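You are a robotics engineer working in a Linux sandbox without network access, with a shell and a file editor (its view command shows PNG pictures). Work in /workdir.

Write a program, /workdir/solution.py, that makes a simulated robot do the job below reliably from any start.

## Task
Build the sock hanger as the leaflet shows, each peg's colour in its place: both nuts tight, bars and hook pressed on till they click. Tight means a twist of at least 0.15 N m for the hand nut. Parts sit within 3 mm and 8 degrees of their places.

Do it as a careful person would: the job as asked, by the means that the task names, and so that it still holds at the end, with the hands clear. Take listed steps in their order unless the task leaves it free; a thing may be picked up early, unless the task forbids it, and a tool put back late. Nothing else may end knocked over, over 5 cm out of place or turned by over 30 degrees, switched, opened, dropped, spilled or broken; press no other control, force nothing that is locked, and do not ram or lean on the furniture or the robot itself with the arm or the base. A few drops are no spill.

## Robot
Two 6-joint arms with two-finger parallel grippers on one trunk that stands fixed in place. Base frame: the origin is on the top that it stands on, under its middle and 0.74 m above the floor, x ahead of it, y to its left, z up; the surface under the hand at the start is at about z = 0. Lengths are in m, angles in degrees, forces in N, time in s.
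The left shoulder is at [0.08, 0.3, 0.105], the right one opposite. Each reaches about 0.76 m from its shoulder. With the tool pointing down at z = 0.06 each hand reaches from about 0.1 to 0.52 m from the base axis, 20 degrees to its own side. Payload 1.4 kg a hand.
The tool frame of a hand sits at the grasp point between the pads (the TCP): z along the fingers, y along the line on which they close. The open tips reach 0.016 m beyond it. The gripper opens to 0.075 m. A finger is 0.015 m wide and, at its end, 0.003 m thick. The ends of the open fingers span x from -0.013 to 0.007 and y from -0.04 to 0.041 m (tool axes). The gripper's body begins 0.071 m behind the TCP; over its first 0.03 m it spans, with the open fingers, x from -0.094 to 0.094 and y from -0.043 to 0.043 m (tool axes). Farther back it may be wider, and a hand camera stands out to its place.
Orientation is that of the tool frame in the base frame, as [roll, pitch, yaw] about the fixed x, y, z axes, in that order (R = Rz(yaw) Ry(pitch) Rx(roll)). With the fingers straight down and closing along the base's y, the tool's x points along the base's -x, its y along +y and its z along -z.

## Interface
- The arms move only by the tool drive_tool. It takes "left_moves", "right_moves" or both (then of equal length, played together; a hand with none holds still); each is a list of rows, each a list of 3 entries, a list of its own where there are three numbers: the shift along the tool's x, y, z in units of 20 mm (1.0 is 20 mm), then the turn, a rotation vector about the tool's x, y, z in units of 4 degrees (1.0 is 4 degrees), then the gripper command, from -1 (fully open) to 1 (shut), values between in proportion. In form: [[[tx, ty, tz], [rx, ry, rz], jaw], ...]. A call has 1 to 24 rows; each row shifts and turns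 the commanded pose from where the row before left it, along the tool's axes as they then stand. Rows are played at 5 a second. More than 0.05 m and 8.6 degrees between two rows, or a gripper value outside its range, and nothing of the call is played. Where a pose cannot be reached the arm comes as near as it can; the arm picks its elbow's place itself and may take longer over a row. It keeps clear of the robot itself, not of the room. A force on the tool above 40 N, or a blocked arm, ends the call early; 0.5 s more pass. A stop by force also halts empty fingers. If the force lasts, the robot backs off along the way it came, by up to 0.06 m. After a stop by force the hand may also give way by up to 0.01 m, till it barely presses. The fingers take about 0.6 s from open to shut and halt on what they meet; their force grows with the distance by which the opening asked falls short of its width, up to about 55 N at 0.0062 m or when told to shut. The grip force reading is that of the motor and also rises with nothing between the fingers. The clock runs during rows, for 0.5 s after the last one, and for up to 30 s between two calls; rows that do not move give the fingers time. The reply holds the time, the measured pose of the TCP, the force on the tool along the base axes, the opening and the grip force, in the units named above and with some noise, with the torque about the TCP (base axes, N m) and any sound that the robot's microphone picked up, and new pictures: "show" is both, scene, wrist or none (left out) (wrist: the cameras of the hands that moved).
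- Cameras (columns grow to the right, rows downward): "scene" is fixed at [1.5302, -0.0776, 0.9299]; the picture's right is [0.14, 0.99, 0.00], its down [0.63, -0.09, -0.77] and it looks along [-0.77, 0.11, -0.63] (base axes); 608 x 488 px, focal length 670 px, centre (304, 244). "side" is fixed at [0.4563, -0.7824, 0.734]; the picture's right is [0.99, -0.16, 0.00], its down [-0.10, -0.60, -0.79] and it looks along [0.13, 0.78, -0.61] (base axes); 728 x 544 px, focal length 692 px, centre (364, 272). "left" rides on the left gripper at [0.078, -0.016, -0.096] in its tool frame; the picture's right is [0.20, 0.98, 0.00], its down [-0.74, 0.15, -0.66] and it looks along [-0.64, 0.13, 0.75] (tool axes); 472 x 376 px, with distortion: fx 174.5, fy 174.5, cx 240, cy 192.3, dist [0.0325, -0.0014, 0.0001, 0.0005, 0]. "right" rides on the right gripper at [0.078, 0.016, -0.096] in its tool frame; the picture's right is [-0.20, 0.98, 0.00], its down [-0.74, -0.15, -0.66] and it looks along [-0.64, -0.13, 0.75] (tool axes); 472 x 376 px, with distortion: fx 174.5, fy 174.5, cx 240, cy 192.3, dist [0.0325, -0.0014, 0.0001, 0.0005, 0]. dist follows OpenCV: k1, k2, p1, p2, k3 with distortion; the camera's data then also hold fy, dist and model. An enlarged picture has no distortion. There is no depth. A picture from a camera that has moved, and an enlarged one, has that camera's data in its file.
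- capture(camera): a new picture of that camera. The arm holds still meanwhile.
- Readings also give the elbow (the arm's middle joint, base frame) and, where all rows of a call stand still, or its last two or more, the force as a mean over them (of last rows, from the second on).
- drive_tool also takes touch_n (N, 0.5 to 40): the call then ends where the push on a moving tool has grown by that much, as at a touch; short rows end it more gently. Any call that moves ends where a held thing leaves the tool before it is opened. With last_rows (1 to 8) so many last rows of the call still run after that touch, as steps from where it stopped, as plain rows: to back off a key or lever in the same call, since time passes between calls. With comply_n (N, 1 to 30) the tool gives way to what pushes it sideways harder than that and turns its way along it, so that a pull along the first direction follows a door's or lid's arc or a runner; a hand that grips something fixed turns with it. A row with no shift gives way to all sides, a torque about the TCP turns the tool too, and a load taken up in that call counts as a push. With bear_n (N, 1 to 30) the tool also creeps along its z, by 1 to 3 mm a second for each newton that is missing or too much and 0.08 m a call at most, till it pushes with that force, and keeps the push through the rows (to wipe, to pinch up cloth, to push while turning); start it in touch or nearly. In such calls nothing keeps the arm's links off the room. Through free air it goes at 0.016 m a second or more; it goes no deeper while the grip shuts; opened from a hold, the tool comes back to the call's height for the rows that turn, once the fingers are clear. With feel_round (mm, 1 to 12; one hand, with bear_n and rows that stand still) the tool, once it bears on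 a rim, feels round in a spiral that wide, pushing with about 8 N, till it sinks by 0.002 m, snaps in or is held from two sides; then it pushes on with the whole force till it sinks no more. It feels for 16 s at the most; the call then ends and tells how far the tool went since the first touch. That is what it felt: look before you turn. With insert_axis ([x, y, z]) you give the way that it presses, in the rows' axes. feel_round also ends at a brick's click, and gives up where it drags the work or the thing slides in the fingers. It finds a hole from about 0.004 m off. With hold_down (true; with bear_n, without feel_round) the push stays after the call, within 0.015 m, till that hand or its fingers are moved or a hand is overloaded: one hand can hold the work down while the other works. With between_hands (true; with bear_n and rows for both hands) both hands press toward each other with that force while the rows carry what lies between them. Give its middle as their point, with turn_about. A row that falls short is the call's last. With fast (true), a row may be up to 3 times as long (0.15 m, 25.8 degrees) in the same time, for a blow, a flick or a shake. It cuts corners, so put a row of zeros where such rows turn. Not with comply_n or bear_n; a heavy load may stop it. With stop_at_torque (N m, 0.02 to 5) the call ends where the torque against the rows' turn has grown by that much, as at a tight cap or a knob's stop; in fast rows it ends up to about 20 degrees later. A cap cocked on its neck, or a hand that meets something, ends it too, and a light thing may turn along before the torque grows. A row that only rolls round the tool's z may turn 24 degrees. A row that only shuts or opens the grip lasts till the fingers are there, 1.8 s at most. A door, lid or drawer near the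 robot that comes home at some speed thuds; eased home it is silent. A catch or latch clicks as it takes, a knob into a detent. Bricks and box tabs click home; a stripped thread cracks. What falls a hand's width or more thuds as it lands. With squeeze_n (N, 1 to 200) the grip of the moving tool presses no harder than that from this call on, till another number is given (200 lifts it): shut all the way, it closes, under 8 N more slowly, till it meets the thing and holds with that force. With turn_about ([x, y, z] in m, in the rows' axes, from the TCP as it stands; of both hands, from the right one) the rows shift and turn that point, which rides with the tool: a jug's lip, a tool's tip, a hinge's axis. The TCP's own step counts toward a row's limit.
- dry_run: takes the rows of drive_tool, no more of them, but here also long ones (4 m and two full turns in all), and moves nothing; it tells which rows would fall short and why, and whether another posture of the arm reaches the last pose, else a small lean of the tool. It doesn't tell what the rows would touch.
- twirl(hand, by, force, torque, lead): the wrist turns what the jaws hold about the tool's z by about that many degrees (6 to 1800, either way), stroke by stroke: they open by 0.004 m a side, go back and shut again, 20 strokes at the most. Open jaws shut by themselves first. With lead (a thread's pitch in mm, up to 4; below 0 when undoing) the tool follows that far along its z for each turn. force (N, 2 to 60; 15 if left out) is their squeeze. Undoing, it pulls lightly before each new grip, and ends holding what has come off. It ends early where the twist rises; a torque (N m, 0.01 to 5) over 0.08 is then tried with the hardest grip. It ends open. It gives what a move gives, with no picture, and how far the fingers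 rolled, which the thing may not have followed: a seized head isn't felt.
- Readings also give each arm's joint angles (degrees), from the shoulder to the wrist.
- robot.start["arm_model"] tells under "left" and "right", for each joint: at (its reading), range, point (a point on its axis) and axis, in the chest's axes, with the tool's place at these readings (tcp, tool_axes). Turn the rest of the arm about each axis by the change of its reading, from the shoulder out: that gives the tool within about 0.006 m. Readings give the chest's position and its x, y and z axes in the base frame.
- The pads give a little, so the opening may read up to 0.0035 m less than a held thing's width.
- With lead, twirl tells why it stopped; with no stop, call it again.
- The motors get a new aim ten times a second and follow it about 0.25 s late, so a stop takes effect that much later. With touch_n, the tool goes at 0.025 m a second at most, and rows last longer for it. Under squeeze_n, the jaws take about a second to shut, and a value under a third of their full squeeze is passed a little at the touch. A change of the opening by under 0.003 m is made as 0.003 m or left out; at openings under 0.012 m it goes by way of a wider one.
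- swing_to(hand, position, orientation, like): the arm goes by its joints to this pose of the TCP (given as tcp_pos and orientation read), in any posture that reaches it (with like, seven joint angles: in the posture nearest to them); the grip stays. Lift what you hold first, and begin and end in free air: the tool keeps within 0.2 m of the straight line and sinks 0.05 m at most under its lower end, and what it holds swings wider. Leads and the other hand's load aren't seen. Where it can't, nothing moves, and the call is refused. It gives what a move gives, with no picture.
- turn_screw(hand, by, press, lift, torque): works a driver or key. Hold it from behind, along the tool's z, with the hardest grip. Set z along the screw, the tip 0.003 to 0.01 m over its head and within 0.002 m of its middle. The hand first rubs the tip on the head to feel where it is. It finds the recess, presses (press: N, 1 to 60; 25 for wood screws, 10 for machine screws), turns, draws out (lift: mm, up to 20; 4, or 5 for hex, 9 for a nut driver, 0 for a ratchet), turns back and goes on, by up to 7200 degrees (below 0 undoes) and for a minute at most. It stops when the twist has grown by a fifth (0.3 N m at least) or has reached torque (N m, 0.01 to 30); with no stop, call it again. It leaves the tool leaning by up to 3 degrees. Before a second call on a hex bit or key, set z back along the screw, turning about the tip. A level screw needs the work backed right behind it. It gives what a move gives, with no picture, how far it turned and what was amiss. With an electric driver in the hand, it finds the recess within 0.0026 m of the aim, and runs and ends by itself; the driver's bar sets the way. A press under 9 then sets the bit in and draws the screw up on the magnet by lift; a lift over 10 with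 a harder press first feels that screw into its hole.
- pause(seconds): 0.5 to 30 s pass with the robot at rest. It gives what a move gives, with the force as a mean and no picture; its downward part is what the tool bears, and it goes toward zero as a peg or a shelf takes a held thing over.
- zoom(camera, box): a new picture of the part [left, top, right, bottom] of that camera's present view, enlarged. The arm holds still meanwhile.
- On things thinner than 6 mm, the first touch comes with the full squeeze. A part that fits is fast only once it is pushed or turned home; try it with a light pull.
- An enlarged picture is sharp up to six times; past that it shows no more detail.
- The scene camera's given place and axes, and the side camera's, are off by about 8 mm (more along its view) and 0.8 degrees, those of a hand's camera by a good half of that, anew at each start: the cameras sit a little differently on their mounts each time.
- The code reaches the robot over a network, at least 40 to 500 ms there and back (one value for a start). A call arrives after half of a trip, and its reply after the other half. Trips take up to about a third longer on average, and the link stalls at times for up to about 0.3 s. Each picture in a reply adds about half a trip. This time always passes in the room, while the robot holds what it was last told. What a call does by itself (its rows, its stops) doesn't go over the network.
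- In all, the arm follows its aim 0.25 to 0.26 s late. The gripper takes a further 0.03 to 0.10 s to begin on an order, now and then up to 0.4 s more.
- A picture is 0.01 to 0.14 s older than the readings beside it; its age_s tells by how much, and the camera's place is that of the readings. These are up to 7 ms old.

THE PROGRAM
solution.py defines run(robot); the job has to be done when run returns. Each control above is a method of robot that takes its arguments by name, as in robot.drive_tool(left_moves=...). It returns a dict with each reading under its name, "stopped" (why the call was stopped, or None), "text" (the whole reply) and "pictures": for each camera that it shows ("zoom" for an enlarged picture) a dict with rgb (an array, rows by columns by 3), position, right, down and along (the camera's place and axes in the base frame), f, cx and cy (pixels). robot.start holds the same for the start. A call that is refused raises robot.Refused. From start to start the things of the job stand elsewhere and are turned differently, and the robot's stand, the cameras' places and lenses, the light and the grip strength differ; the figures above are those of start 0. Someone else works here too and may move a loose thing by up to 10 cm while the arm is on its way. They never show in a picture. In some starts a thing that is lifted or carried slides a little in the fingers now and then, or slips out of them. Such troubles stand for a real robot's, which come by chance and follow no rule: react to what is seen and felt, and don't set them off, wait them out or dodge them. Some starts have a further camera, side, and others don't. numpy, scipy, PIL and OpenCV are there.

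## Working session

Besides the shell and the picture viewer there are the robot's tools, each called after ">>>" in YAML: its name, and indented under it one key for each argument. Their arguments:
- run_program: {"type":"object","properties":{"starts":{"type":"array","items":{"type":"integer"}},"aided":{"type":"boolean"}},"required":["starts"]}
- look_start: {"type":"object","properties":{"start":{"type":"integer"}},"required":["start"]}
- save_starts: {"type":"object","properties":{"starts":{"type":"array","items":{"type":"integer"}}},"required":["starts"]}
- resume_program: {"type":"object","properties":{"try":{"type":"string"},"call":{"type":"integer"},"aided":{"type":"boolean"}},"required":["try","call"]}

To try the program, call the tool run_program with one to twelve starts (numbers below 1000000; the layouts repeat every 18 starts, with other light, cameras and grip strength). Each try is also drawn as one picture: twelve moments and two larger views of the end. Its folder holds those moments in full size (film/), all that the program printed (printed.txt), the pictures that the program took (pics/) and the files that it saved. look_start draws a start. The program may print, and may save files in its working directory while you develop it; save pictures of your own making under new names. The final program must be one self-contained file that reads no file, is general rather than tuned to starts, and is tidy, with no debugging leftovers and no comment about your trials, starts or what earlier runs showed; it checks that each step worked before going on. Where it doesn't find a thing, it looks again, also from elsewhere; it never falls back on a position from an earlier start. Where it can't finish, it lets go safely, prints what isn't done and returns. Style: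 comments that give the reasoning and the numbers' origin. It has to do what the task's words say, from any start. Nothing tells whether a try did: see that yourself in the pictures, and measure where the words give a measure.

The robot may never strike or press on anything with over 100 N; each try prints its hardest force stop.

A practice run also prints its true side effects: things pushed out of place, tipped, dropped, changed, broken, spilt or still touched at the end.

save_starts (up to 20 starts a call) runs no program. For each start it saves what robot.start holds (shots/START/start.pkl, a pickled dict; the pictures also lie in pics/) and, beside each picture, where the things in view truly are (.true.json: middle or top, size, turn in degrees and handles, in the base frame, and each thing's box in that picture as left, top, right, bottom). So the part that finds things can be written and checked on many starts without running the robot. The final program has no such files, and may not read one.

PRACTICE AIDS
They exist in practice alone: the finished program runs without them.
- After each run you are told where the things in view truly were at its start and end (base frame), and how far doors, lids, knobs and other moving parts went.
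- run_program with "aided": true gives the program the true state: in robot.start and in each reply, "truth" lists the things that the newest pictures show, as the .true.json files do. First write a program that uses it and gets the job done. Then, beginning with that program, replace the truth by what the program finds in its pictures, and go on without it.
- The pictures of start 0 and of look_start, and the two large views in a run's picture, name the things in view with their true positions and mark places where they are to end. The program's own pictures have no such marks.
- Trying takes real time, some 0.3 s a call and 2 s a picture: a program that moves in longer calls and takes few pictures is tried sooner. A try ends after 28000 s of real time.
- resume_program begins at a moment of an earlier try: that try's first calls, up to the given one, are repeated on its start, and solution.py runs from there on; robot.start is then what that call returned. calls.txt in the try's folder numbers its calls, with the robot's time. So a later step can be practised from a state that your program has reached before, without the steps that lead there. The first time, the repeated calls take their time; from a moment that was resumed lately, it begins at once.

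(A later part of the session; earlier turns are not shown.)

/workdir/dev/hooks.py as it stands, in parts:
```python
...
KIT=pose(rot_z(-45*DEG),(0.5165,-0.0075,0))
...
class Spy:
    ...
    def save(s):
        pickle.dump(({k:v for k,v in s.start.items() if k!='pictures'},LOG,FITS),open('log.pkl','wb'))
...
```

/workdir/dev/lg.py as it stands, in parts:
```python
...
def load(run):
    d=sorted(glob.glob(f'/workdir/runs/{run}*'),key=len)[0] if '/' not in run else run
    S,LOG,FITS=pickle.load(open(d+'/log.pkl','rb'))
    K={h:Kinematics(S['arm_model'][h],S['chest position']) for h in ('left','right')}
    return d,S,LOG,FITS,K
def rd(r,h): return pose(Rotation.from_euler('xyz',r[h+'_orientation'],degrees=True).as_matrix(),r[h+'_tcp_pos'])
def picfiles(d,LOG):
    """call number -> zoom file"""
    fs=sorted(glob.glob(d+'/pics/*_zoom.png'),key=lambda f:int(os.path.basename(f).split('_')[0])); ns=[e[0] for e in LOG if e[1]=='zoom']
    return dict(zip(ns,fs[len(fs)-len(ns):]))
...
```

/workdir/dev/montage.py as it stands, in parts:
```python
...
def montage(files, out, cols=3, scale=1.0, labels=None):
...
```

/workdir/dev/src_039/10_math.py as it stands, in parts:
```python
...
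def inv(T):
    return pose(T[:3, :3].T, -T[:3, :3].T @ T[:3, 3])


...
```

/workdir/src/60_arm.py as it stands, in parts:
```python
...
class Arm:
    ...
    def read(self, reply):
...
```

```bash
cd /workdir; ls runs/041_start1 | head -30; grep -v "\] fit " runs/041_start1/trace.txt | awk '/checkpoint staged/{f=1} f' | grep -v "  read" | cut -c1-200 | head -120
```

```text
calls.txt
cp_parked.pkl
cp_read.pkl
cp_ready.pkl
cp_staged.pkl
film
film.png
log.pkl
pics
printed.txt
solution.py
trace.txt
[70 125s] checkpoint staged
[70 125s] cpu 1
[77 140s] plan bar 2.5 20 [('right', [223.0, 0.0, 20.0], (56, 90), 45), ('right', [-135.0, 0.0, 91.0], (56, 89), 87)]
[84 149s]   grip [0.94 0.62 0.3 ]
[92 158s]   over [ 0.46 -2.21  0.56] aside [0. 0.] roll 0.3 crook 90
[95 160s]   peck 7 seen [-0.05 -0.52 -7.44] [-0.28  0.22  0.23] base [-0.12 -0.09 -0.17 -0.01 -0.03 -0.08]
[95 160s]   down [-1.16 -0.51  2.62 -0.2   0.09  0.14] [0.3 0.4 1.8]
[99 164s] bar [-0.03 -0.23  1.12 -0.15  0.96  0.05] spine [ 0.2  -0.09  0.24  0.16 -0.05 -0.07]
[99 164s] plan bar 3.9 34 [('right', [264.0, 0.0, 20.0], (50, 90), 39), ('right', [-80.0, -0.0, 91.0], (50, 89), 93)]
[104 172s]   grip [-0.09  0.56 -1.42]
[112 181s]   over [ 0.1  -2.06  7.54] aside [0. 0.] roll 0.2 crook 96
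[115 183s]   peck 7 seen [-0.43  0.12 -4.38] [-0.68  0.09  0.16] base [ 0.03 -0.03 -0.    0.09  0.09 -0.02]
[116 185s]   down [ 0.49 -0.73  0.65 -0.12 -0.18  0.13] [0.1 1.3 2.4]
[120 188s] bar [ 0.47  0.02  1.    0.23 -1.35  0.11] spine [ 0.02 -0.29 -0.05  0.29  0.06 -0.1 ]
[120 188s] plan bar 6.6 20 [('right', [305.0, 0.0, 20.0], (56, 90), 39), ('right', [80.0, -0.0, 91.0], (56, 89), 84)]
[125 196s]   grip [-0.51  0.23  0.65]
[133 204s]   over [-0.58 -1.97  1.22] aside [0. 0.] roll 0.5 crook 90
[136 206s]   peck 7 seen [-0.24 -0.35 -7.02] [-0.16  0.09  0.09] base [-0.02 -0.15 -1.05 -0.27  0.1  -0.06]
[136 206s]   down [-0.03  0.33  2.06  0.1  -0.05 -0.06] [ 0.2 -0.1  1.5]
[140 210s] bar [-0.29 -0.08  1.3   0.45 -1.37  0.12] spine [-0.03 -0.32 -0.02  0.53  0.03 -0.09]
[140 210s] plan bar 12.2 8 [('right', [346.0, 0.0, 20.0], (56, 90), 25), ('right', [135.0, -1.0, 91.0], (57, 89), 74)]
[140 210s] plan bar 12.2 8 [('right', [346.0, 0.0, 20.0], (56, 90), 25), ('right', [135.0, -1.0, 91.0], (57, 89), 74)]
[143 216s] TROUBLE the bar is not where it was
[147 220s] tray [-0.01  0.02 -0.    0.   -0.    0.01]
[149 220s] strays []
[151 220s] locate bar 1.31 [418.9  -40.45   8.91   0.     0.   126.28]
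[154 226s] locate bar 1.28 [418.89 -40.47   8.91   0.     0.   126.29]
[154 226s] plan bar 7.2 28 [('right', [419.0, -40.0, 9.0], (53, 36), 36), ('right', [135.0, -1.0, 91.0], (53, 89), 70)]
[161 236s]   grip [0.38 0.14 0.66]
[169 244s]   over [-0.28 -0.68  7.61] aside [0. 0.] roll 0.6 crook 80
[173 247s]   peck 11 seen [1.16 3.5  0.05] [-1.83  1.06  0.15] base [ 0.08 -0.07 -2.37  0.02  0.09  0.  ]
[177 249s]   over [-0.65 -3.93  6.76] aside [-0.7 -1.8] roll 0.6 crook 81
[182 253s]   peck 11 seen [1.1  1.69 0.33] [-1.77  1.24  0.17] base [ 0.01 -0.07 -2.28 -0.05  0.05  0.04]
[183 256s]   over [-1.51 -4.44  1.83] aside [-1.25 -2.64] roll 0.6 crook 80
[188 258s]   peck 11 seen [0.16 0.23 0.23] [-2.    1.28 -0.04] base [ 0.03 -0.05 -2.34 -0.04  0.05  0.08]
[189 260s]   over [-1.91 -4.23  3.65] aside [-1.31 -2.74] roll 0.6 crook 79
[194 262s]   peck 11 seen [1.19 0.79 0.42] [-2.29  1.55 -0.05] base [ 0.1  -0.01 -2.53 -0.03  0.04  0.09]
[195 265s]   over [-3.53 -3.94  3.26] aside [-1.55 -2.82] roll 0.6 crook 80
[200 267s]   peck 11 seen [ 0.   -0.53 -0.06] [-2.36  1.44 -0.2 ] base [ 0.17  0.08 -2.8  -0.06 -0.01  0.14]
[204 269s]   over [-1.97 -3.41  9.56] aside [-1.83 -2.71] roll 0.5 crook 79
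[210 274s]   peck 15 seen [0.78 0.27 0.47] [-2.36  0.98  0.04] base [ 0.15 -0.02 -4.77 -0.07 -0.07  0.09]
[211 276s]   over [-2.43 -3.33  5.81] aside [-1.77 -2.97] roll 0.5 crook 77
[216 279s]   peck 11 seen [-0.88  1.15  0.23] [-2.64  0.91  0.28] base [ 0.17  0.   -2.16 -0.05 -0.07  0.1 ]
[217 281s]   over [-3.32 -4.84  6.26] aside [-1.61 -2.94] roll 0.5 crook 78
[222 283s]   peck 11 seen [-0.96 -1.14  0.33] [-2.97  1.05  0.07] base [ 0.08 -0.02 -2.02 -0.05 -0.09  0.14]
[223 286s]   over [ 0.12 -2.59  3.15] aside [-1.52 -2.99] roll 0.5 crook 77
[228 288s]   peck 11 seen [ 1.63 -0.64  0.37] [-2.81  0.84  0.02] base [ 0.16 -0.02 -1.6  -0.04 -0.09  0.14]
[232 290s]   over [-4.34 -3.04  8.73] aside [-1.56 -2.63] roll 0.5 crook 77
[238 295s]   peck 15 seen [-2.17  2.87  0.37] [-2.36  1.05  0.16] base [ 0.07  0.02 -3.45 -0.03 -0.15  0.06]
[239 298s]   over [-0.38 -6.03  5.27] aside [-1.39 -3.3 ] roll 0.5 crook 75
[245 301s]   peck 15 seen [ 1.75 -1.63  0.18] [-2.53  1.26  0.05] base [ 0.11  0.01 -2.69 -0.04 -0.13  0.13]
[246 303s]   over [-1.03 -1.59  4.61] aside [-1.68 -3.31] roll 0.5 crook 74
[251 305s]   peck 11 seen [-0.74  0.62  0.04] [-2.4   0.64 -0.02] base [ 0.16  0.05 -1.72 -0.04 -0.14  0.07]
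[252 308s]   over [-3.63 -3.78  5.  ] aside [-1.29 -2.93] roll 0.5 crook 75
[257 310s]   peck 11 seen [-2.3  -2.47 -0.1 ] [-2.41  0.68 -0.13] base [ 0.14  0.05 -1.91 -0.06 -0.13  0.12]
[261 312s]   over [ 0.19 -3.1   9.31] aside [-1.13 -2.5 ] roll 0.5 crook 74
[267 317s]   peck 15 seen [2.88 0.78 0.61] [-1.82  0.99  0.19] base [ 0.02 -0.14 -2.62  0.01 -0.04  0.03]
[268 320s]   over [-3.64 -1.96  5.33] aside [-1.37 -2.87] roll 0.5 crook 72
[274 323s]   peck 15 seen [-0.89  1.89  0.41] [-2.02  0.84  0.01] base [ 0.17 -0.08 -3.57  0.17 -0.07  0.  ]
[275 325s]   over [-2.01 -5.22  6.44] aside [-1.49 -2.89] roll 0.5 crook 72
[281 328s]   peck 15 seen [ 0.08 -1.44  0.04] [-2.46  0.82  0.  ] base [ 0.15 -0.03 -1.69  0.15 -0.13  0.05]
[282 331s]   over [ 0.24 -0.98  8.25] aside [-1.6  -3.15] roll 0.5 crook 71
[288 334s]   peck 15 seen [2.63 2.27 0.5 ] [-2.81  0.89 -0.05] base [ 0.19 -0.   -2.34  0.15 -0.12  0.08]
[292 336s]   over [-4.48 -3.33 14.55] aside [-1.83 -3.36] roll 0.6 crook 73
[298 341s]   peck 15 seen [-2.07  0.55  0.04] [-1.99  1.07 -0.01] base [ 0.16 -0.03 -1.74  0.03 -0.11  0.06]
[298 341s] TROUBLE the bar did not go in
[309 356s] bar [ 0.5  -0.41 -0.    0.   -0.    1.55] spine [ 0.03 -0.49 -0.29  0.59 -0.08  0.33]
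[309 356s] plan bar 8.2 24 [('right', [419.0, -40.0, 9.0], (53, 37), 33), ('right', [135.0, 0.0, 91.0], (54, 90), 67)]
[309 356s] plan bar 8.2 24 [('right', [419.0, -40.0, 9.0], (53, 37), 33), ('right', [135.0, 0.0, 91.0], (54, 90), 67)]
[320 369s]   grip [0.43 0.21 2.6 ]
[328 378s]   over [-0.72 -0.69 14.06] aside [0. 0.] roll 0.7 crook 78
[333 382s]   peck 15 seen [ 2.4   3.   -0.05] [-1.63  1.08  0.16] base [ 0.18  0.05 -2.46  0.14 -0.07  0.02]
[337 384s]   over [-2.74 -2.84  5.53] aside [-1.44 -1.8 ] roll 0.7 crook 79
[343 388s]   peck 15 seen [0.17 1.9  0.23] [-1.76  0.86  0.11] base [ 0.13  0.02 -2.34 -0.01 -0.1   0.07]
[344 391s]   over [-2.53 -4.25  3.81] aside [-1.53 -2.75] roll 0.7 crook 78
[349 393s]   peck 11 seen [ 0.27 -0.32  0.16] [-1.63  0.69  0.03] base [ 0.1   0.02 -2.   -0.02 -0.12  0.06]
[350 395s]   over [-2.23 -3.5   3.96] aside [-1.63 -2.62] roll 0.7 crook 78
[356 398s]   peck 15 seen [0.7  1.63 0.24] [-2.32  0.81  0.13] base [ 0.18  0.04 -1.98 -0.04 -0.14  0.1 ]
[357 401s]   over [-3.83 -3.86  4.38] aside [-1.73 -2.96] roll 0.7 crook 79
[362 403s]   peck 11 seen [-2.29 -1.02 -0.13] [-2.06  0.46  0.21] base [ 0.24  0.06 -2.18 -0.06 -0.17  0.08]
[366 406s]   over [-1.32 -3.88  8.89] aside [-1.31 -2.7 ] roll 0.6 crook 78
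[372 410s]   peck 15 seen [ 1.8   1.01 -0.03] [-1.61  0.84  0.07] base [ 0.23 -0.07 -1.78  0.04 -0.13  0.05]
[373 412s]   over [-2.87 -3.56  4.61] aside [-1.57 -3.18] roll 0.6 crook 77
[379 416s]   peck 15 seen [0.61 2.05 0.15] [-2.05  0.95  0.  ] base [ 0.2  -0.05 -1.56  0.06 -0.13  0.05]
[380 418s]   over [-2.09 -5.33  4.75] aside [-1.85 -3.42] roll 0.6 crook 77
[385 420s]   peck 11 seen [-0.76 -2.32 -0.23] [-1.59  0.54  0.15] base [ 0.11  0.01 -1.24  0.01 -0.14  0.02]
[386 423s]   over [-0.45 -2.1   4.97] aside [-1.82 -3.11] roll 0.6 crook 76
[392 426s]   peck 15 seen [1.45 1.07 0.13] [-2.03  0.91  0.18] base [ 0.13 -0.03 -1.37  0.07 -0.1   0.03]
[396 428s]   over [-4.03 -3.35  7.8 ] aside [-1.81 -3.27] roll 0.6 crook 77
[402 433s]   peck 15 seen [-1.36  0.81 -0.05] [-1.67  1.19  0.07] base [ 0.16  0.02 -2.23 -0.01 -0.11  0.09]
[403 436s]   over [-1.37 -4.56  4.34] aside [-1.88 -3.32] roll 0.6 crook 76
[409 439s]   peck 15 seen [ 1.02 -2.04 -0.04] [-1.81  1.15 -0.16] base [ 0.16  0.02 -1.7   0.01 -0.12  0.1 ]
[410 441s]   over [-0.71 -0.85  7.95] aside [-1.95 -3.2 ] roll 0.6 crook 75
[416 444s]   peck 15 seen [ 0.31  1.63 -0.03] [-1.96  1.05 -0.06] base [ 0.22  0.04 -1.52  0.02 -0.12  0.11]
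[417 447s]   over [-3.53 -5.12  6.41] aside [-1.87 -3.14] roll 0.6 crook 76
[423 450s]   peck 15 seen [-1.9  -1.48 -0.23] [-2.05  1.03 -0.05] base [ 0.22  0.04 -1.25  0.03 -0.14  0.11]
[427 453s]   over [-1.34 -3.42  8.59] aside [-1.83 -3.  ] roll 0.7 crook 76
[433 457s]   peck 15 seen [ 2.28  0.73 -0.05] [-1.82  0.89  0.08] base [ 0.2   0.02 -2.07  0.   -0.12  0.07]
[434 460s]   over [-3.28 -2.24  6.81] aside [-1.88 -3.36] roll 0.7 crook 74
[440 463s]   peck 15 seen [-1.82  1.22 -0.26] [-1.54  1.04  0.06] base [ 0.25  0.05 -2.22  0.09 -0.11  0.08]
[441 465s]   over [-2.59 -5.99  7.26] aside [-1.73 -3.17] roll 0.7 crook 75
[447 468s]   peck 15 seen [-0.01 -2.36 -0.34] [-1.93  0.88 -0.02] base [ 0.24  0.1  -1.64  0.05 -0.16  0.11]
[448 471s]   over [-0.61 -1.64  8.5 ] aside [-1.81 -3.16] roll 0.7 crook 74
[454 474s]   peck 15 seen [ 1.81  1.33 -0.11] [-2.2   0.63 -0.09] base [ 0.24  0.08 -1.81  0.01 -0.15  0.12]
[458 477s]   over [-4.23 -3.42  9.49] aside [-1.8  -3.08] roll 0.6 crook 75
[464 481s]   peck 15 seen [-2.36  0.88  0.05] [-1.92  1.25  0.04] base [ 0.17 -0.   -1.79  0.05 -0.11  0.07]
[464 481s] TROUBLE the bar did not go in
[474 496s] bar [ 4.23 -4.79 -0.    0.   -0.    3.24] spine [ 0.03 -0.96 -0.98  0.64 -0.27  0.53]
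[474 496s] plan bar 9.2 18 [('right', [420.0, -34.0, 9.0], (53, 41), 30), ('right', [135.0, 0.0, 91.0], (54, 90), 68)]
[474 496s] plan bar 9.2 18 [('right', [420.0, -34.0, 9.0], (53, 41), 30), ('right', [135.0, 0.0, 91.0], (54, 90), 68)]
[483 508s]   grip [0.8  0.98 0.83]
[491 516s]   over [-0.43 -0.62 11.53] aside [0. 0.] roll 0.8 crook 80
[495 519s]   peck 11 seen [ 2.16  2.61 -0.31] [-1.55  0.68  0.44] base [-0.22  0.1  -2.07  0.2  -0.04 -0.04]
[499 521s]   over [-0.94 -3.03  6.1 ] aside [-1.3  -1.56] roll 0.8 crook 81
[504 525s]   peck 11 seen [ 0.52  1.76 -0.14] [-1.48  0.94  0.2 ] base [ 0.15  0.07 -2.69  0.   -0.09 -0.01]
[505 527s]   over [-2.31 -2.94  4.  ] aside [-1.56 -2.44] roll 0.8 crook 80
[510 529s]   peck 11 seen [-0.1   0.81 -0.14] [-1.91  1.31  0.09] base [ 0.19  0.08 -2.11  0.02 -0.07  0.05]
[511 532s]   over [-1.96 -3.04  3.65] aside [-1.51 -2.77] roll 0.8 crook 80
[516 534s]   peck 11 seen [-0.13  1.5  -0.12] [-2.14  1.27  0.06] base [ 0.25  0.03 -1.41  0.05 -0.17  0.04]
[517 536s]   over [-2.49 -3.14  6.41] aside [-1.36 -3.06] roll 0.8 crook 80
```

```bash
cd /workdir; sed -n 136,160p runs/041_start1/calls.txt | cut -c1-260; cat dev/lg.py; ls runs/041_start1/pics | awk -F_ '$1>=130 && $1<=175' | grep png | tr '\n' ' '; tail -30 runs/041_start1/printed.txt | cut -c1-250
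```

```text
136 206.6 s zoom
137 208.1 s drive_tool
138 209.5 s drive_tool
139 209.8 s zoom
140 210.2 s zoom
141 214.7 s drive_tool
142 216.2 s pause
143 216.5 s zoom
144 217.9 s drive_tool
145 219.5 s drive_tool
146 219.8 s zoom
147 220.2 s zoom
148 220.9 s zoom
149 221.3 s zoom
150 221.8 s zoom
151 222.3 s zoom
152 225.9 s drive_tool
153 226.2 s zoom
154 226.6 s zoom
155 230.1 s drive_tool
156 230.4 s zoom
157 231.9 s drive_tool
158 233.5 s pause
159 233.7 s zoom
160 234.9 s swing_to
exec(open('/workdir/dev/sim.py').read())
def load(run):
    d=sorted(glob.glob(f'/workdir/runs/{run}*'),key=len)[0] if '/' not in run else run
    S,LOG,FITS=pickle.load(open(d+'/log.pkl','rb'))
    K={h:Kinematics(S['arm_model'][h],S['chest position']) for h in ('left','right')}
    return d,S,LOG,FITS,K
def rd(r,h): return pose(Rotation.from_euler('xyz',r[h+'_orientation'],degrees=True).as_matrix(),r[h+'_tcp_pos'])
def picfiles(d,LOG):
    """call number -> zoom file"""
    fs=sorted(glob.glob(d+'/pics/*_zoom.png'),key=lambda f:int(os.path.basename(f).split('_')[0])); ns=[e[0] for e in LOG if e[1]=='zoom']
    return dict(zip(ns,fs[len(fs)-len(ns):]))
ALL=dict(SHAPES,trunk=TRUNK_SHAPE,foot=FOOT_SHAPE)
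def fitscene(F):
    out=[];nf=nl=0
    for name,T,shown,free in F['bodies']:
        if name=='finger': sh=FINGER_SHAPES[(-1,1)[nf%2]]; nf+=1
        elif name=='link': sh=LINK_SHAPES[nl%3]; nl+=1
        elif name=='palm': sh=palm_shape(pose(pos=(.078,0,-.096)))
        else: sh=ALL[name]
        b=Frame(T,None,None,sh,name); b.shown=shown; out.append(b)
    return out
def fitviews(d,LOG,F):
    pf=picfiles(d,LOG); return [View(loadpic(pf[call]),Frame(E)) for call,pic,E in F['views'] if call in pf]
def showfit(d,LOG,F,scale=1,only=None):
    S=fitscene(F); return [overlay(v,[b for b in S if (b.shown if only is None else b.name in only)],S,scale,5) for v in fitviews(d,LOG,F)]
def moves(LOG,K,h,lo=0,hi=1e9):
    prev=None
    for n,name,kw,r,note in LOG:
        if name=='zoom' or h+'_tcp_pos' not in r: continue
        T=rd(r,h); q=K[h].joints(T)
        if lo<=n<=hi and (kw.get('hand')==h or h+'_moves' in kw):
            s=f"{n} {name[:5]} q{q/DEG} kit{(inv(KIT)@T)[:3,3]*1e3}"
            if name=='swing_to':
                a=K[h].from_reading(kw['like']); s+=f" aim-prev{(a-prev)/DEG if prev is not None else ''} aim-q{(a-q)/DEG}"
            print(s,r[h+'_wrist_force'])
        prev=q
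130_zoom.png 131_zoom.png 133_zoom.png 134_zoom.png 137_zoom.png 138_zoom.png 142_zoom.png 143_zoom.png 146_zoom.png 148_zoom.png 153_zoom.png 154_zoom.png 157_zoom.png 158_zoom.png 160_zoom.png 161_zoom.png 164_zoom.png 165_zoom.png 169_zoom.png 172_zoom.png 173_zoom.png 174_zoom.png 175_zoom.png the bar is not where it was
the bar did not go in
the bar did not go in
the bar did not go in
the right arm was stopped: stopped in row 13 (right hand): the arm was blocked; the commanded pose is now the measured one
the bar slipped from the fingers
[654 654s] locate bar 1.24 [403.18 -27.51  18.88  40.25  83.34 -40.28]
[654 654s] 644, in run
    try: fn(rb)
         ~~^^^^
  File "solution.py", line 2727, in main
    stages(c)
    ~~~~~~^^^
  File "solution.py", line 2724, in stages
    if n not in skip: t=time.process_time(); f(); checkpoint(c,n); say('cpu',round(time.process_time()-t))
                                             ~^^
  File "solution.py", line 2460, in put_bars
    self.bars = [self.bring(self.named('bar', self.tray), stations(self.spine, places(x, 0, 0), TENON_HEIGHT, [3]))
                 ~~~~~~~~~~^^^^^^^^^^^^^^^^^^^^^^^^^^^^^^^^^^^^^^^^^^^^^^^^^^^^^^^^^^^^^^^^^^^^^^^^^^^^^^^^^^^^^^^^
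  File "solution.py", line 2250, in bring
    arm, start, hold, end = self.way(parts, ends)
                            ~~~~~~~~^^^^^^^^^^^^^
  File "solution.py", line 2027, in way
    raise Trouble(f'neither arm can take the {name} to its place')
<run_path>.Trouble: neither arm can take the bar to its place
```

View /workdir/runs/041_start1/film.png

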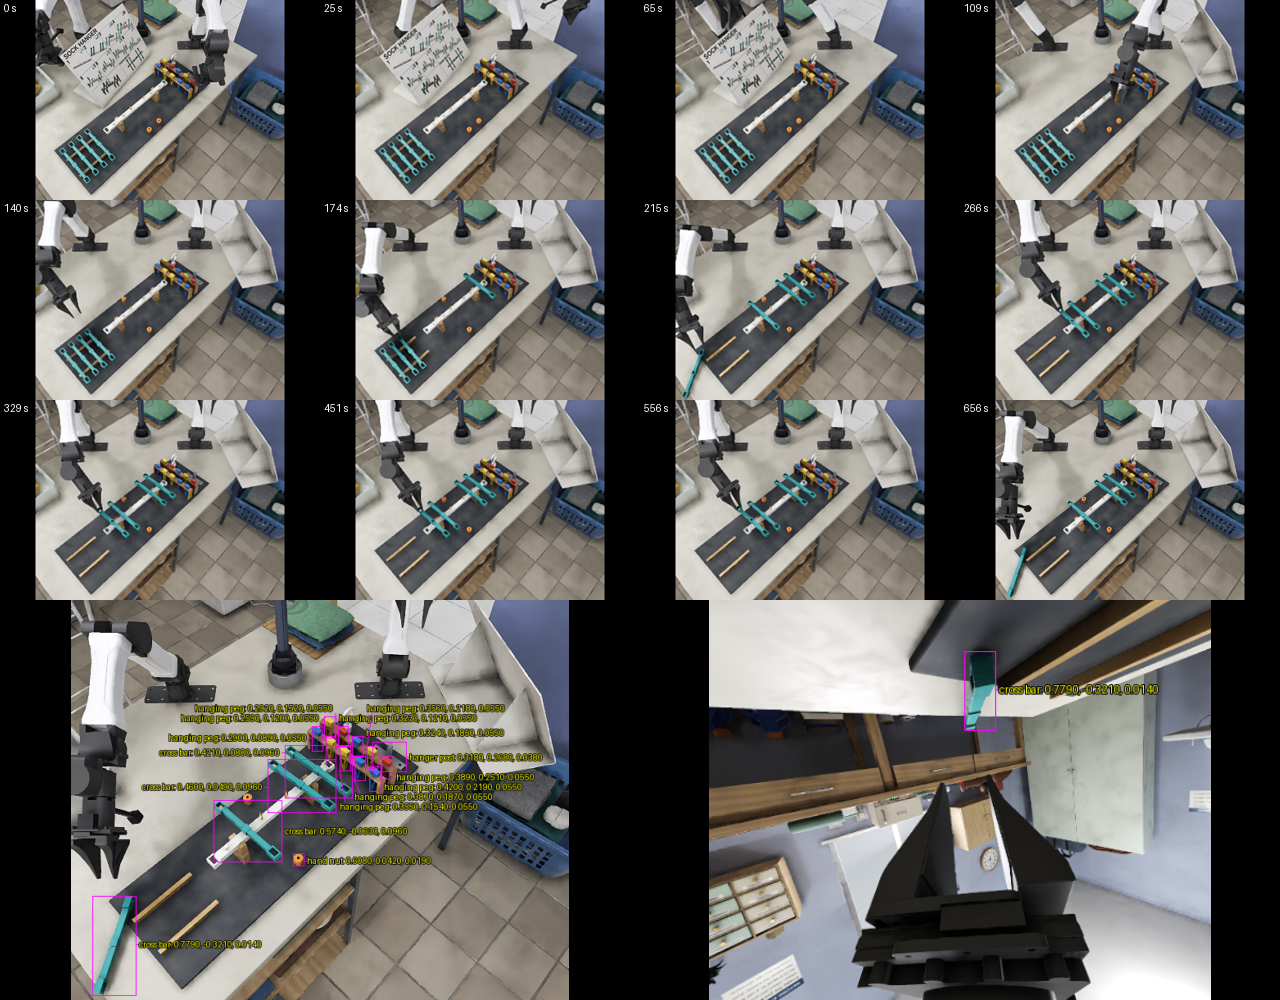

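```bash
cd /workdir; export OMP_NUM_THREADS=1; cat > /tmp/a.py <<'E'
exec(open('/workdir/dev/lg.py').read())
d,S,LOG,FF,K=load('041_start1')
pf=picfiles(d,LOG)
ims=[]
for e in LOG:
    if e[1]=='zoom' and 120<=e[0]<=176:
        print(e[0],e[2])
sel=[122,124,143,146,147,150,151,153,154,156,159,165,166]
from PIL import Image, ImageDraw
for n in sel:
    if n in pf:
        im=Image.open(pf[n]).convert('RGB').resize((472,376)); ImageDraw.Draw(im).text((4,4),str(n),fill=(255,0,0)); ims.append(np.array(im))
montage(ims,'view/m54.png',4)
E
python3 /tmp/a.py
```

```text
120 {'camera': 'scene', 'box': [221, 178, 338, 272]}
122 {'camera': 'right', 'box': [33, 0, 426, 313]}
124 {'camera': 'right', 'box': [0, 0, 472, 376]}
129 {'camera': 'right', 'box': [178, 88, 312, 195]}
130 {'camera': 'scene', 'box': [162, 240, 263, 321]}
132 {'camera': 'right', 'box': [183, 105, 312, 207]}
133 {'camera': 'scene', 'box': [162, 240, 263, 321]}
135 {'camera': 'right', 'box': [185, 115, 313, 217]}
136 {'camera': 'scene', 'box': [162, 240, 263, 321]}
139 {'camera': 'right', 'box': [142, 43, 348, 207]}
140 {'camera': 'scene', 'box': [150, 230, 272, 328]}
143 {'camera': 'right', 'box': [12, 0, 393, 304]}
146 {'camera': 'scene', 'box': [36, 122, 432, 440]}
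147 {'camera': 'side', 'box': [186, 200, 458, 403]}
148 {'camera': 'scene', 'box': [0, 305, 228, 488]}
149 {'camera': 'side', 'box': [94, 305, 299, 458]}
150 {'camera': 'scene', 'box': [0, 304, 229, 488]}
151 {'camera': 'side', 'box': [102, 299, 288, 438]}
153 {'camera': 'right', 'box': [0, 0, 472, 376]}
154 {'camera': 'right', 'box': [8, 0, 472, 370]}
156 {'camera': 'right', 'box': [40, 0, 397, 285]}
159 {'camera': 'right', 'box': [12, 0, 454, 352]}
165 {'camera': 'right', 'box': [182, 97, 313, 202]}
166 {'camera': 'scene', 'box': [136, 260, 238, 341]}
168 {'camera': 'right', 'box': [180, 93, 314, 200]}
169 {'camera': 'scene', 'box': [137, 260, 238, 341]}
172 {'camera': 'right', 'box': [181, 107, 317, 215]}
173 {'camera': 'scene', 'box': [137, 260, 238, 342]}
175 {'camera': 'right', 'box': [182, 100, 313, 204]}
176 {'camera': 'scene', 'box': [137, 260, 238, 342]}
```

View /workdir/view/m54.png

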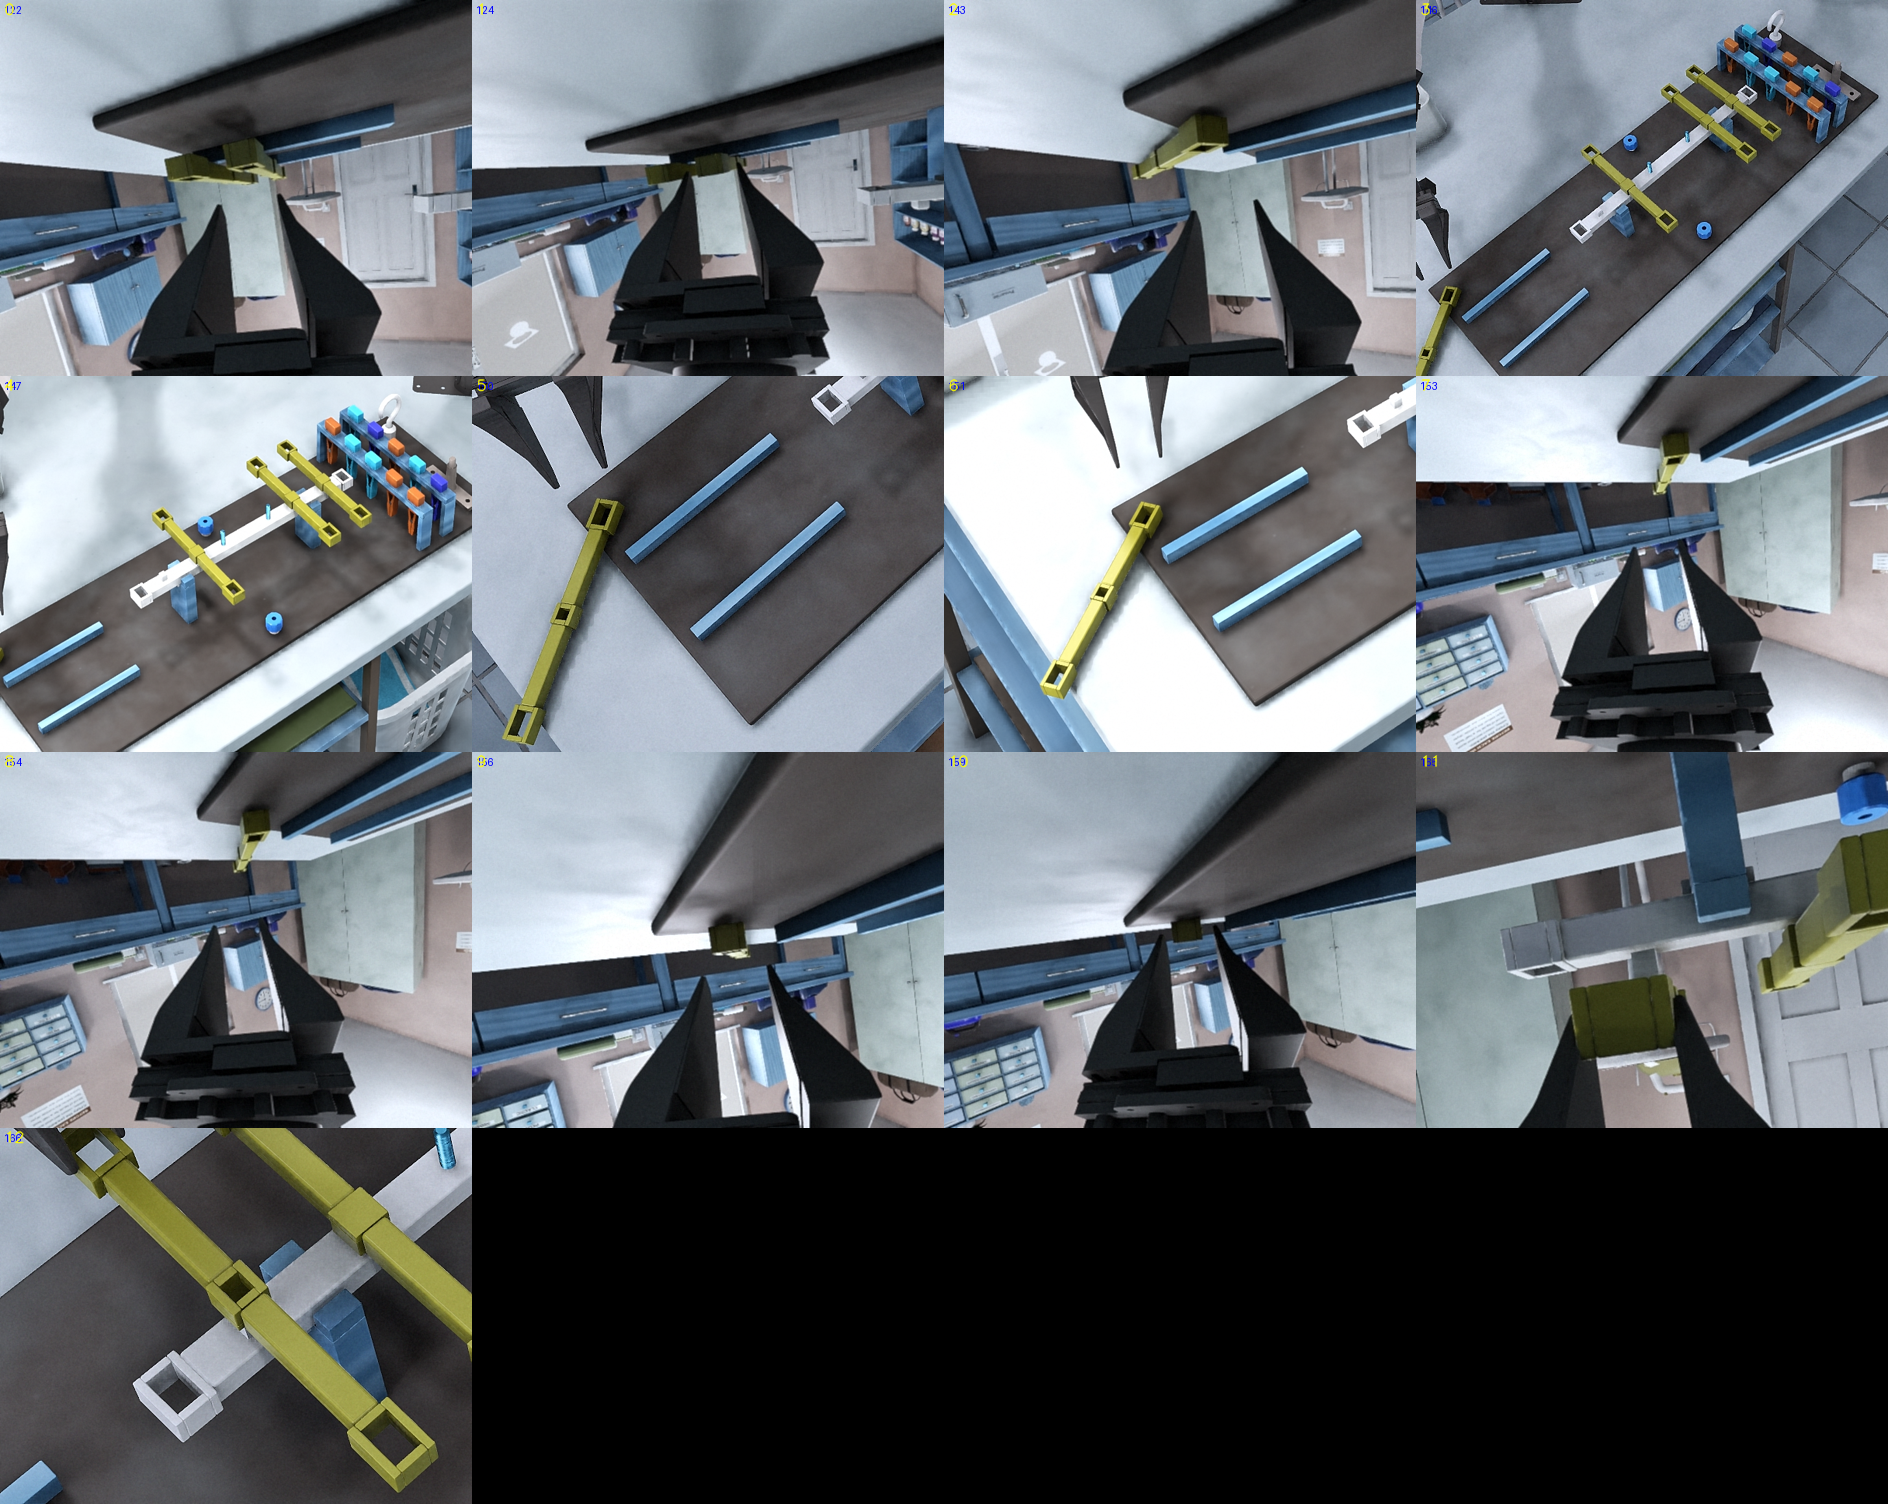

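```bash
cd /workdir; export OMP_NUM_THREADS=1; cat > /tmp/b.py <<'E'
import sys
exec(open('/workdir/dev/lg.py').read())
run,lo,hi=sys.argv[1],int(sys.argv[2]),int(sys.argv[3])
d,S,LOG,FF,K=load(run)
for n,name,kw,r,note in LOG:
    if lo<=n<=hi and name!='zoom':
        h='right' if ('right_moves' in kw or kw.get('hand')=='right') else 'left'
        T=rd(r,h)
        print(n,name,h,len(kw.get(h+'_moves',[])),round(r['time'],1),(inv(KIT)@T)[:3,3].round(4)*1e3,r[h+'_wrist_force'],r[h+'_grip_width'],r['stopped'],r.get('heard'))
E
python3 /tmp/b.py 041_start1 120 146; for s in 0 3 4 5 6 7 8 12 15 16 17; do echo == $s; grep -E "TROUBLE|strays" runs/041_start$s/trace.txt | cut -c1-150; done
```

```text
121 drive_tool right 16 192.7 [308.9 -90.5  50.3] [-5.4, -0.4, 0.6] 0.0339 None None
123 drive_tool right 3 194.6 [306.9 -83.6  23.9] [-5.4, 0.3, -0.6] 0.0339 None None
125 swing_to right 0 196.1 [306.3 -83.3  20.9] [-7.5, 1.2, -0.9] 0.0339 None None
126 drive_tool right 1 197.2 [306.5 -83.2  20.1] [-3.6, 0.7, 0.4] 0.0183 None None
127 drive_tool right 2 198.5 [306.7 -83.5  29.3] [5.2, -0.1, -1.0] 0.0183 None None
128 drive_tool right 12 201.8 [ 85.7 -88.  111. ] [0.7, -0.8, 1.3] 0.0179 None None
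131 swing_to right 0 203.9 [ 85.6 -92.6  96.6] [4.7, 1.2, -1.3] 0.0179 None None
134 swing_to right 0 205.9 [ 87.  -91.3  86.6] [0.2, -0.1, 1.5] 0.0179 None None
137 drive_tool right 1 208.1 [ 86.4 -91.1  85.9] [-0.7, 0.1, 1.3] 0.0339 None None
138 drive_tool right 3 209.5 [ 86.9 -96.9 115.9] [3.4, 2.0, -0.5] 0.0339 None None
141 drive_tool right 13 214.7 [349.7 -85.7  53. ] [2.7, -1.0, 1.9] 0.0339 None None
142 pause left 0 216.2 [-368.8   37.2  383.8] [0.3, -1.4, 0.0] 0.0359 None None
144 drive_tool right 1 217.9 [349.7 -86.5  51.1] [-0.6, 0.2, 2.4] 0.0339 None None
145 drive_tool right 3 219.5 [348.1 -89.3  73.9] [8.3, -1.2, 0.1] 0.0339 None None
== 0
[205 219s] TROUBLE the bar is not where it was left
[211 222s] strays ['nut']
[237 247s] TROUBLE the bar is not seen in the hand
== 3
[980 1349s] TROUBLE the leaflet is not where it was
[995 1362s] TROUBLE the leaflet is not where it was
[1010 1376s] TROUBLE the leaflet is not where it was
[1025 1390s] TROUBLE the leaflet is not where it was
== 4
[41 72s] TROUBLE the leaflet slipped from the fingers
[633 1027s] TROUBLE the blue sticks in its slot
[639 1030s] strays []
[651 1043s] TROUBLE the blue is not where it was
[657 1051s] strays []
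[750 1171s] TROUBLE the blue slipped from the fingers
[757 1175s] strays []
== 5
[155 184s] TROUBLE the jaws did not close on the bar
[161 186s] strays []
== 6
== 7
[165 190s] TROUBLE the jaws did not close on the bar
[171 192s] strays []
[188 208s] TROUBLE the jaws did not close on the bar
[194 210s] strays []
[207 220s] TROUBLE the jaws did not close on the bar
[213 222s] strays []
[227 232s] TROUBLE the jaws did not close on the bar
[233 234s] strays []
== 8
[121 179s] TROUBLE the bar is not seen in the hand
[468 607s] TROUBLE the jaws did not close on the nut
[472 607s] strays []
[497 658s] TROUBLE the nut is not where it was
[503 667s] strays []
[529 724s] TROUBLE the nut is not where it was
[535 732s] strays []
[561 782s] TROUBLE the nut is not where it was
[567 790s] strays []
[593 838s] TROUBLE the nut is not where it was
[599 847s] strays []
[628 910s] TROUBLE the nut is not where it was
[634 915s] strays []
[660 961s] TROUBLE the nut is not where it was
[666 970s] strays []
[692 1019s] TROUBLE the nut is not where it was
[698 1028s] strays []
[724 1077s] TROUBLE the nut is not where it was
[730 1087s] strays []
[759 1150s] TROUBLE the nut is not where it was
[765 1155s] strays []
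[791 1202s] TROUBLE the nut is not where it was
[797 1212s] strays []
[823 1260s] TROUBLE the nut is not where it was
[829 1268s] strays []
[855 1323s] TROUBLE the nut is not where it was
[861 1332s] strays []
[887 1380s] TROUBLE the nut is not where it was
[893 1389s] strays []
[922 1455s] TROUBLE the nut is not where it was
[928 1459s] strays []
== 12
== 15
[64 123s] TROUBLE the nut is not where it was
[70 126s] strays []
[296 392s] TROUBLE the bar is not where it was
[300 392s] strays []
[990 1483s] TROUBLE the left arm would not move (it found no way there; nothing moved)
[997 1487s] strays []
[1007 1510s] TROUBLE the left arm would not move (it found no way there; nothing moved)
[1014 1514s] strays []
== 16
[138 192s] TROUBLE the bar slipped from the fingers
[145 195s] strays []
== 17
[154 204s] TROUBLE the bar is not where it was
[160 207s] strays []
[309 322s] TROUBLE the bar did not go in
```

```bash
cd /workdir; export OMP_NUM_THREADS=1; grep -v "\] fit " runs/041_start17/trace.txt | awk '/checkpoint staged/{f=1} f' | grep -v "  read" | cut -c1-200 | sed -n 12,36p; grep -v "\] fit " runs/041_start5/trace.txt | awk '/checkpoint staged/{f=1} f' | grep -v "  read" | cut -c1-200 | tail -16; grep -n "def montage" -A12 dev/*.py | head -30
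cat > /tmp/pp.py <<'E'
import sys
exec(open('/workdir/dev/lg.py').read())
from PIL import Image, ImageDraw
out=sys.argv[1]; cols=int(sys.argv[2]); ims=[]
for spec in sys.argv[3:]:
    run,ns=spec.split(':')
    d,S,LOG,FF,K=load(run); pf=picfiles(d,LOG)
    sel=[]
    for t in ns.split(','):
        if '-' in t: a,b=map(int,t.split('-')); sel+=[n for n in range(a,b+1) if n in pf]
        else: sel.append(int(t))
    for n in sel:
        if n in pf:
            im=Image.open(pf[n]).convert('RGB').resize((472,376)); ImageDraw.Draw(im).text((4,360),run[-7:]+' '+str(n),fill=(255,0,0)); ims.append(im)
rows=-(-len(ims)//cols); M=Image.new('RGB',(472*cols,376*rows))
for i,im in enumerate(ims): M.paste(im,(i%cols*472,i//cols*376))
M.save('/workdir/view/'+out+'.png')
E
cp /tmp/pp.py dev/pp.py; cp /tmp/b.py dev/reads.py
```

```text
[114 166s]   grip [-0.15  0.39 -1.44]
[122 174s]   over [-0.86 -0.55  4.27] aside [0. 0.] roll 0.4 crook 95
[126 176s]   peck 11 seen [ 1.69  0.81 -7.71] [-0.61  0.48  0.07] base [-0.4   0.05 -1.67 -0.01  0.01 -0.09]
[126 176s]   down [-1.21 -0.89  0.15 -0.24  0.21 -0.09] [0.4 1.2 2.2]
[130 179s] bar [-0.29 -0.55  1.24  0.43 -1.88  0.14] spine [-0.3   0.02 -0.06  0.52  0.04  0.  ]
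[130 179s] plan bar 4.0 40 [('right', [307.0, 0.0, 20.0], (50, 90), 39), ('right', [80.0, -0.0, 91.0], (51, 90), 87)]
[136 188s]   grip [-0.15 -0.03 -0.07]
[144 196s]   over [-1.27 -2.54  3.65] aside [0. 0.] roll 0.8 crook 91
[147 197s]   peck 7 seen [ 0.18 -0.08 -3.63] [-0.41  0.62  0.17] base [-0.39 -0.02 -1.14 -0.4   0.14 -0.04]
[148 199s]   down [-1.6  -1.85  4.48 -0.32  0.25  0.01] [-2.3 -0.5  1.1]
[152 201s] bar [ -2.67  -0.05 -14.33   2.97  -1.75  -3.23] spine [-0.04  0.32  0.19  0.65  0.13  0.05]
[152 201s] plan bar 1.9 36 [('right', [83.0, 1.0, 74.0], (42, 88), 65), ('right', [80.0, 0.0, 91.0], (45, 90), 65)]
[154 204s] TROUBLE the bar is not where it was
[158 207s] tray [-0.33  0.06 -0.    0.   -0.01 -0.01]
[160 207s] strays []
[162 207s] locate bar 1.29 [ 97.43   4.18  88.91   0.01   0.   174.48]
[168 222s] locate bar 1.26 [ 97.43   4.09  88.93   0.01   0.   174.45]
[168 222s] plan bar 1.8 26 [('right', [97.0, 4.0, 89.0], (47, 84), 66), ('right', [80.0, 0.0, 91.0], (47, 90), 70)]
[177 238s]   grip [ 0.07 -0.16 -0.38]
[185 243s]   over [-1.31 -0.45  6.9 ] aside [0. 0.] roll 0.2 crook 77
[190 247s]   peck 15 seen [0.9  4.74 1.19] [-3.    1.18  0.09] base [ 0.06 -0.07 -3.59 -0.14  0.22 -0.06]
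[194 248s]   over [-0.75 -3.    1.83] aside [-0.54 -1.8 ] roll 0.4 crook 78
[200 252s]   peck 15 seen [0.08 4.18 1.73] [-2.95  0.61  0.74] base [ 0.44  0.09 -5.12  0.05 -0.01  0.06]
[201 254s]   over [-2.65 -5.04  0.8 ] aside [-0.58 -3.3 ] roll 0.4 crook 75
[206 256s]   peck 11 seen [0.35 0.55 1.42] [-2.8   0.47  0.7 ] base [ 0.25  0.11 -2.4  -0.01  0.03  0.07]
  File "solution.py", line 2727, in main
    stages(c)
    ~~~~~~^^^
  File "solution.py", line 2724, in stages
    if n not in skip: t=time.process_time(); f(); checkpoint(c,n); say('cpu',round(time.process_time()-t))
                                             ~^^
  File "solution.py", line 2460, in put_bars
    self.bars = [self.bring(self.named('bar', self.tray), stations(self.spine, places(x, 0, 0), TENON_HEIGHT, [3]))
                 ~~~~~~~~~~^^^^^^^^^^^^^^^^^^^^^^^^^^^^^^^^^^^^^^^^^^^^^^^^^^^^^^^^^^^^^^^^^^^^^^^^^^^^^^^^^^^^^^^^
  File "solution.py", line 2250, in bring
    arm, start, hold, end = self.way(parts, ends)
                            ~~~~~~~~^^^^^^^^^^^^^
  File "solution.py", line 2027, in way
    raise Trouble(f'neither arm can take the {name} to its place')
<run_path>.Trouble: neither arm can take the bar to its place

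dev/montage.py:2:def montage(files, out, cols=3, scale=1.0, labels=None):
dev/montage.py-3-    ims=[cv2.imread(f) if isinstance(f,str) else f for f in files]
dev/montage.py-4-    h=max(i.shape[0] for i in ims); w=max(i.shape[1] for i in ims)
dev/montage.py-5-    rows=(len(ims)+cols-1)//cols
dev/montage.py-6-    M=np.zeros((rows*h,cols*w,3),np.uint8)
dev/montage.py-7-    for k,i in enumerate(ims):
dev/montage.py-8-        i=i.copy()
dev/montage.py-9-        lab = labels[k] if labels else (files[k].split('/')[-1] if isinstance(files[k],str) else str(k))
dev/montage.py-10-        cv2.putText(i,lab,(4,14),cv2.FONT_HERSHEY_SIMPLEX,0.5,(0,255,255),1,cv2.LINE_AA)
dev/montage.py-11-        M[(k//cols)*h:(k//cols)*h+i.shape[0],(k%cols)*w:(k%cols)*w+i.shape[1]]=i
dev/montage.py-12-    if scale!=1: M=cv2.resize(M,None,fx=scale,fy=scale,interpolation=cv2.INTER_AREA if scale<1 else cv2.INTER_CUBIC)
dev/montage.py-13-    cv2.imwrite(out,M)
dev/montage.py-14-if __name__=='__main__':
```

```bash
cd /workdir; export OMP_NUM_THREADS=1; python3 dev/pp.py m55 4 041_start17:142-160 041_start0:188-206; python3 dev/reads.py 041_start17 141 156; grep -v "\] fit " runs/041_start0/trace.txt | awk '/checkpoint staged/{f=1} f' | cut -c1-200 | grep -B22 -A6 "not where it was left"
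```

```text
142 swing_to right 0 195.5 [ 76.7 -98.9 124.8] [1.2, 1.3, -0.7] 0.0181 None None
145 swing_to right 0 197.2 [ 78.2 -96.6 114.7] [-2.5, 0.0, 0.0] 0.0179 None None
148 swing_to right 0 198.8 [ 79.1 -95.  113.8] [-2.3, -0.5, 1.1] 0.0179 None None
149 drive_tool right 1 199.9 [ 79.1 -95.  113.5] [-0.1, 0.4, 0.2] 0.0341 None None
150 drive_tool right 3 201.2 [  79.3 -101.3  144.8] [2.8, 1.0, 0.8] 0.0341 None None
153 drive_tool right 5 204.0 [ 75.9 -50.  130.2] [-6.7, -1.4, -2.6] 0.027 None None
155 drive_tool right 1 205.3 [ 75.8 -49.9 130.5] [-3.1, -2.2, -1.3] 0.027 None None
156 drive_tool right 3 206.6 [ 76.6 -57.2 159.8] [2.4, 0.9, -0.2] 0.027 None None
[147 174s]   read [-0.81  1.38 -7.4 ]
[149 174s]   peck 11 seen [ 0.53 -0.29 -4.07] [0.8  0.04 0.21] base [-0.13  0.22 -2.45 -0.51  0.05 -0.09]
[150 175s]   down [-0.65  1.31  0.68  0.26  0.09  0.18] [ 0.2 -0.6  1.8]
[154 177s] bar [ 0.11  0.2   1.16 -1.17  0.9  -0.05] spine [ 0.34  0.17  0.5   0.91 -0.01 -0.06]
[154 177s] plan bar 3.4 38 [('right', [306.0, -0.0, 20.0], (50, 91), 40), ('right', [80.0, 0.0, 92.0], (51, 91), 89)]
[161 186s]   grip [-0.19 -0.34  1.42]
[169 192s]   over [-0.94  0.2   6.1 ] aside [0. 0.] roll 1.2 crook 91
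[170 194s]   read [-0.55  1.33 -4.56]
[172 194s]   peck 7 seen [-0.66  0.75 -2.96] [ 0.96 -0.11 -0.05] base [ 0.07  0.01 -0.2  -0.22  0.03  0.09]
[173 195s]   read [  0.42   1.17 -11.38]
[175 195s]   peck 11 seen [-0.72  2.36 -9.78] [ 0.22 -0.04  0.21] base [ 0.4  -0.07 -0.78  0.06  0.02  0.08]
[175 195s]   down [ 0.59  1.36 -1.25  0.22 -0.05  0.11] [1.5 0.6 2.6]
[179 198s] bar [ 0.09  0.22  1.18 -1.25  1.11  0.8 ] spine [0.78 0.03 0.58 1.22 0.07 0.  ]
[179 198s] plan bar 6.1 20 [('right', [347.0, -0.0, 20.0], (50, 91), 36), ('right', [136.0, -0.0, 91.0], (51, 91), 79)]
[186 207s]   grip [ 0.61  0.36 -0.6 ]
[194 213s]   over [-2.77  0.71  4.95] aside [0. 0.] roll 1.2 crook 84
[195 214s]   read [ 1.53  1.   -5.67]
[197 214s]   peck 7 seen [ 1.32  3.69 -2.84] [ 0.96  0.07 -0.61] base [-0.06  0.03 -0.53  0.26  0.01  0.05]
[198 216s]   read [ 2.07  1.46 -8.1 ]
[200 216s]   peck 11 seen [ 1.5   2.14 -3.87] [ 0.8   0.01 -0.18] base [-0.24  0.03 -1.9   0.19  0.08  0.09]
[201 217s]   down [ 2.31  3.09  1.75  0.69 -0.55  0.  ] [-1.   0.3  1.1]
[205 219s] bar [ 1.04  0.03 -2.24 -1.95  0.05 -3.58] spine [-0.08  0.19  0.2   1.22  0.06  0.09]
[205 219s] TROUBLE the bar is not where it was left
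[209 222s] tray [ 0.1   0.08 -0.   -0.    0.    0.01]
[211 222s] strays ['nut']
[213 222s] locate bar 1.17 [150.08  -0.7   89.18   0.    -0.    -3.89]
[216 226s] locate bar 1.17 [150.08  -0.58  89.18  -0.    -0.   176.13]
[218 226s] locate nut 1.09 [-16.77  63.35   8.     0.    -0.    47.87]
[221 235s] locate nut 1.15 [ -16.1    63.76    8.      0.      0.   -148.77]
```

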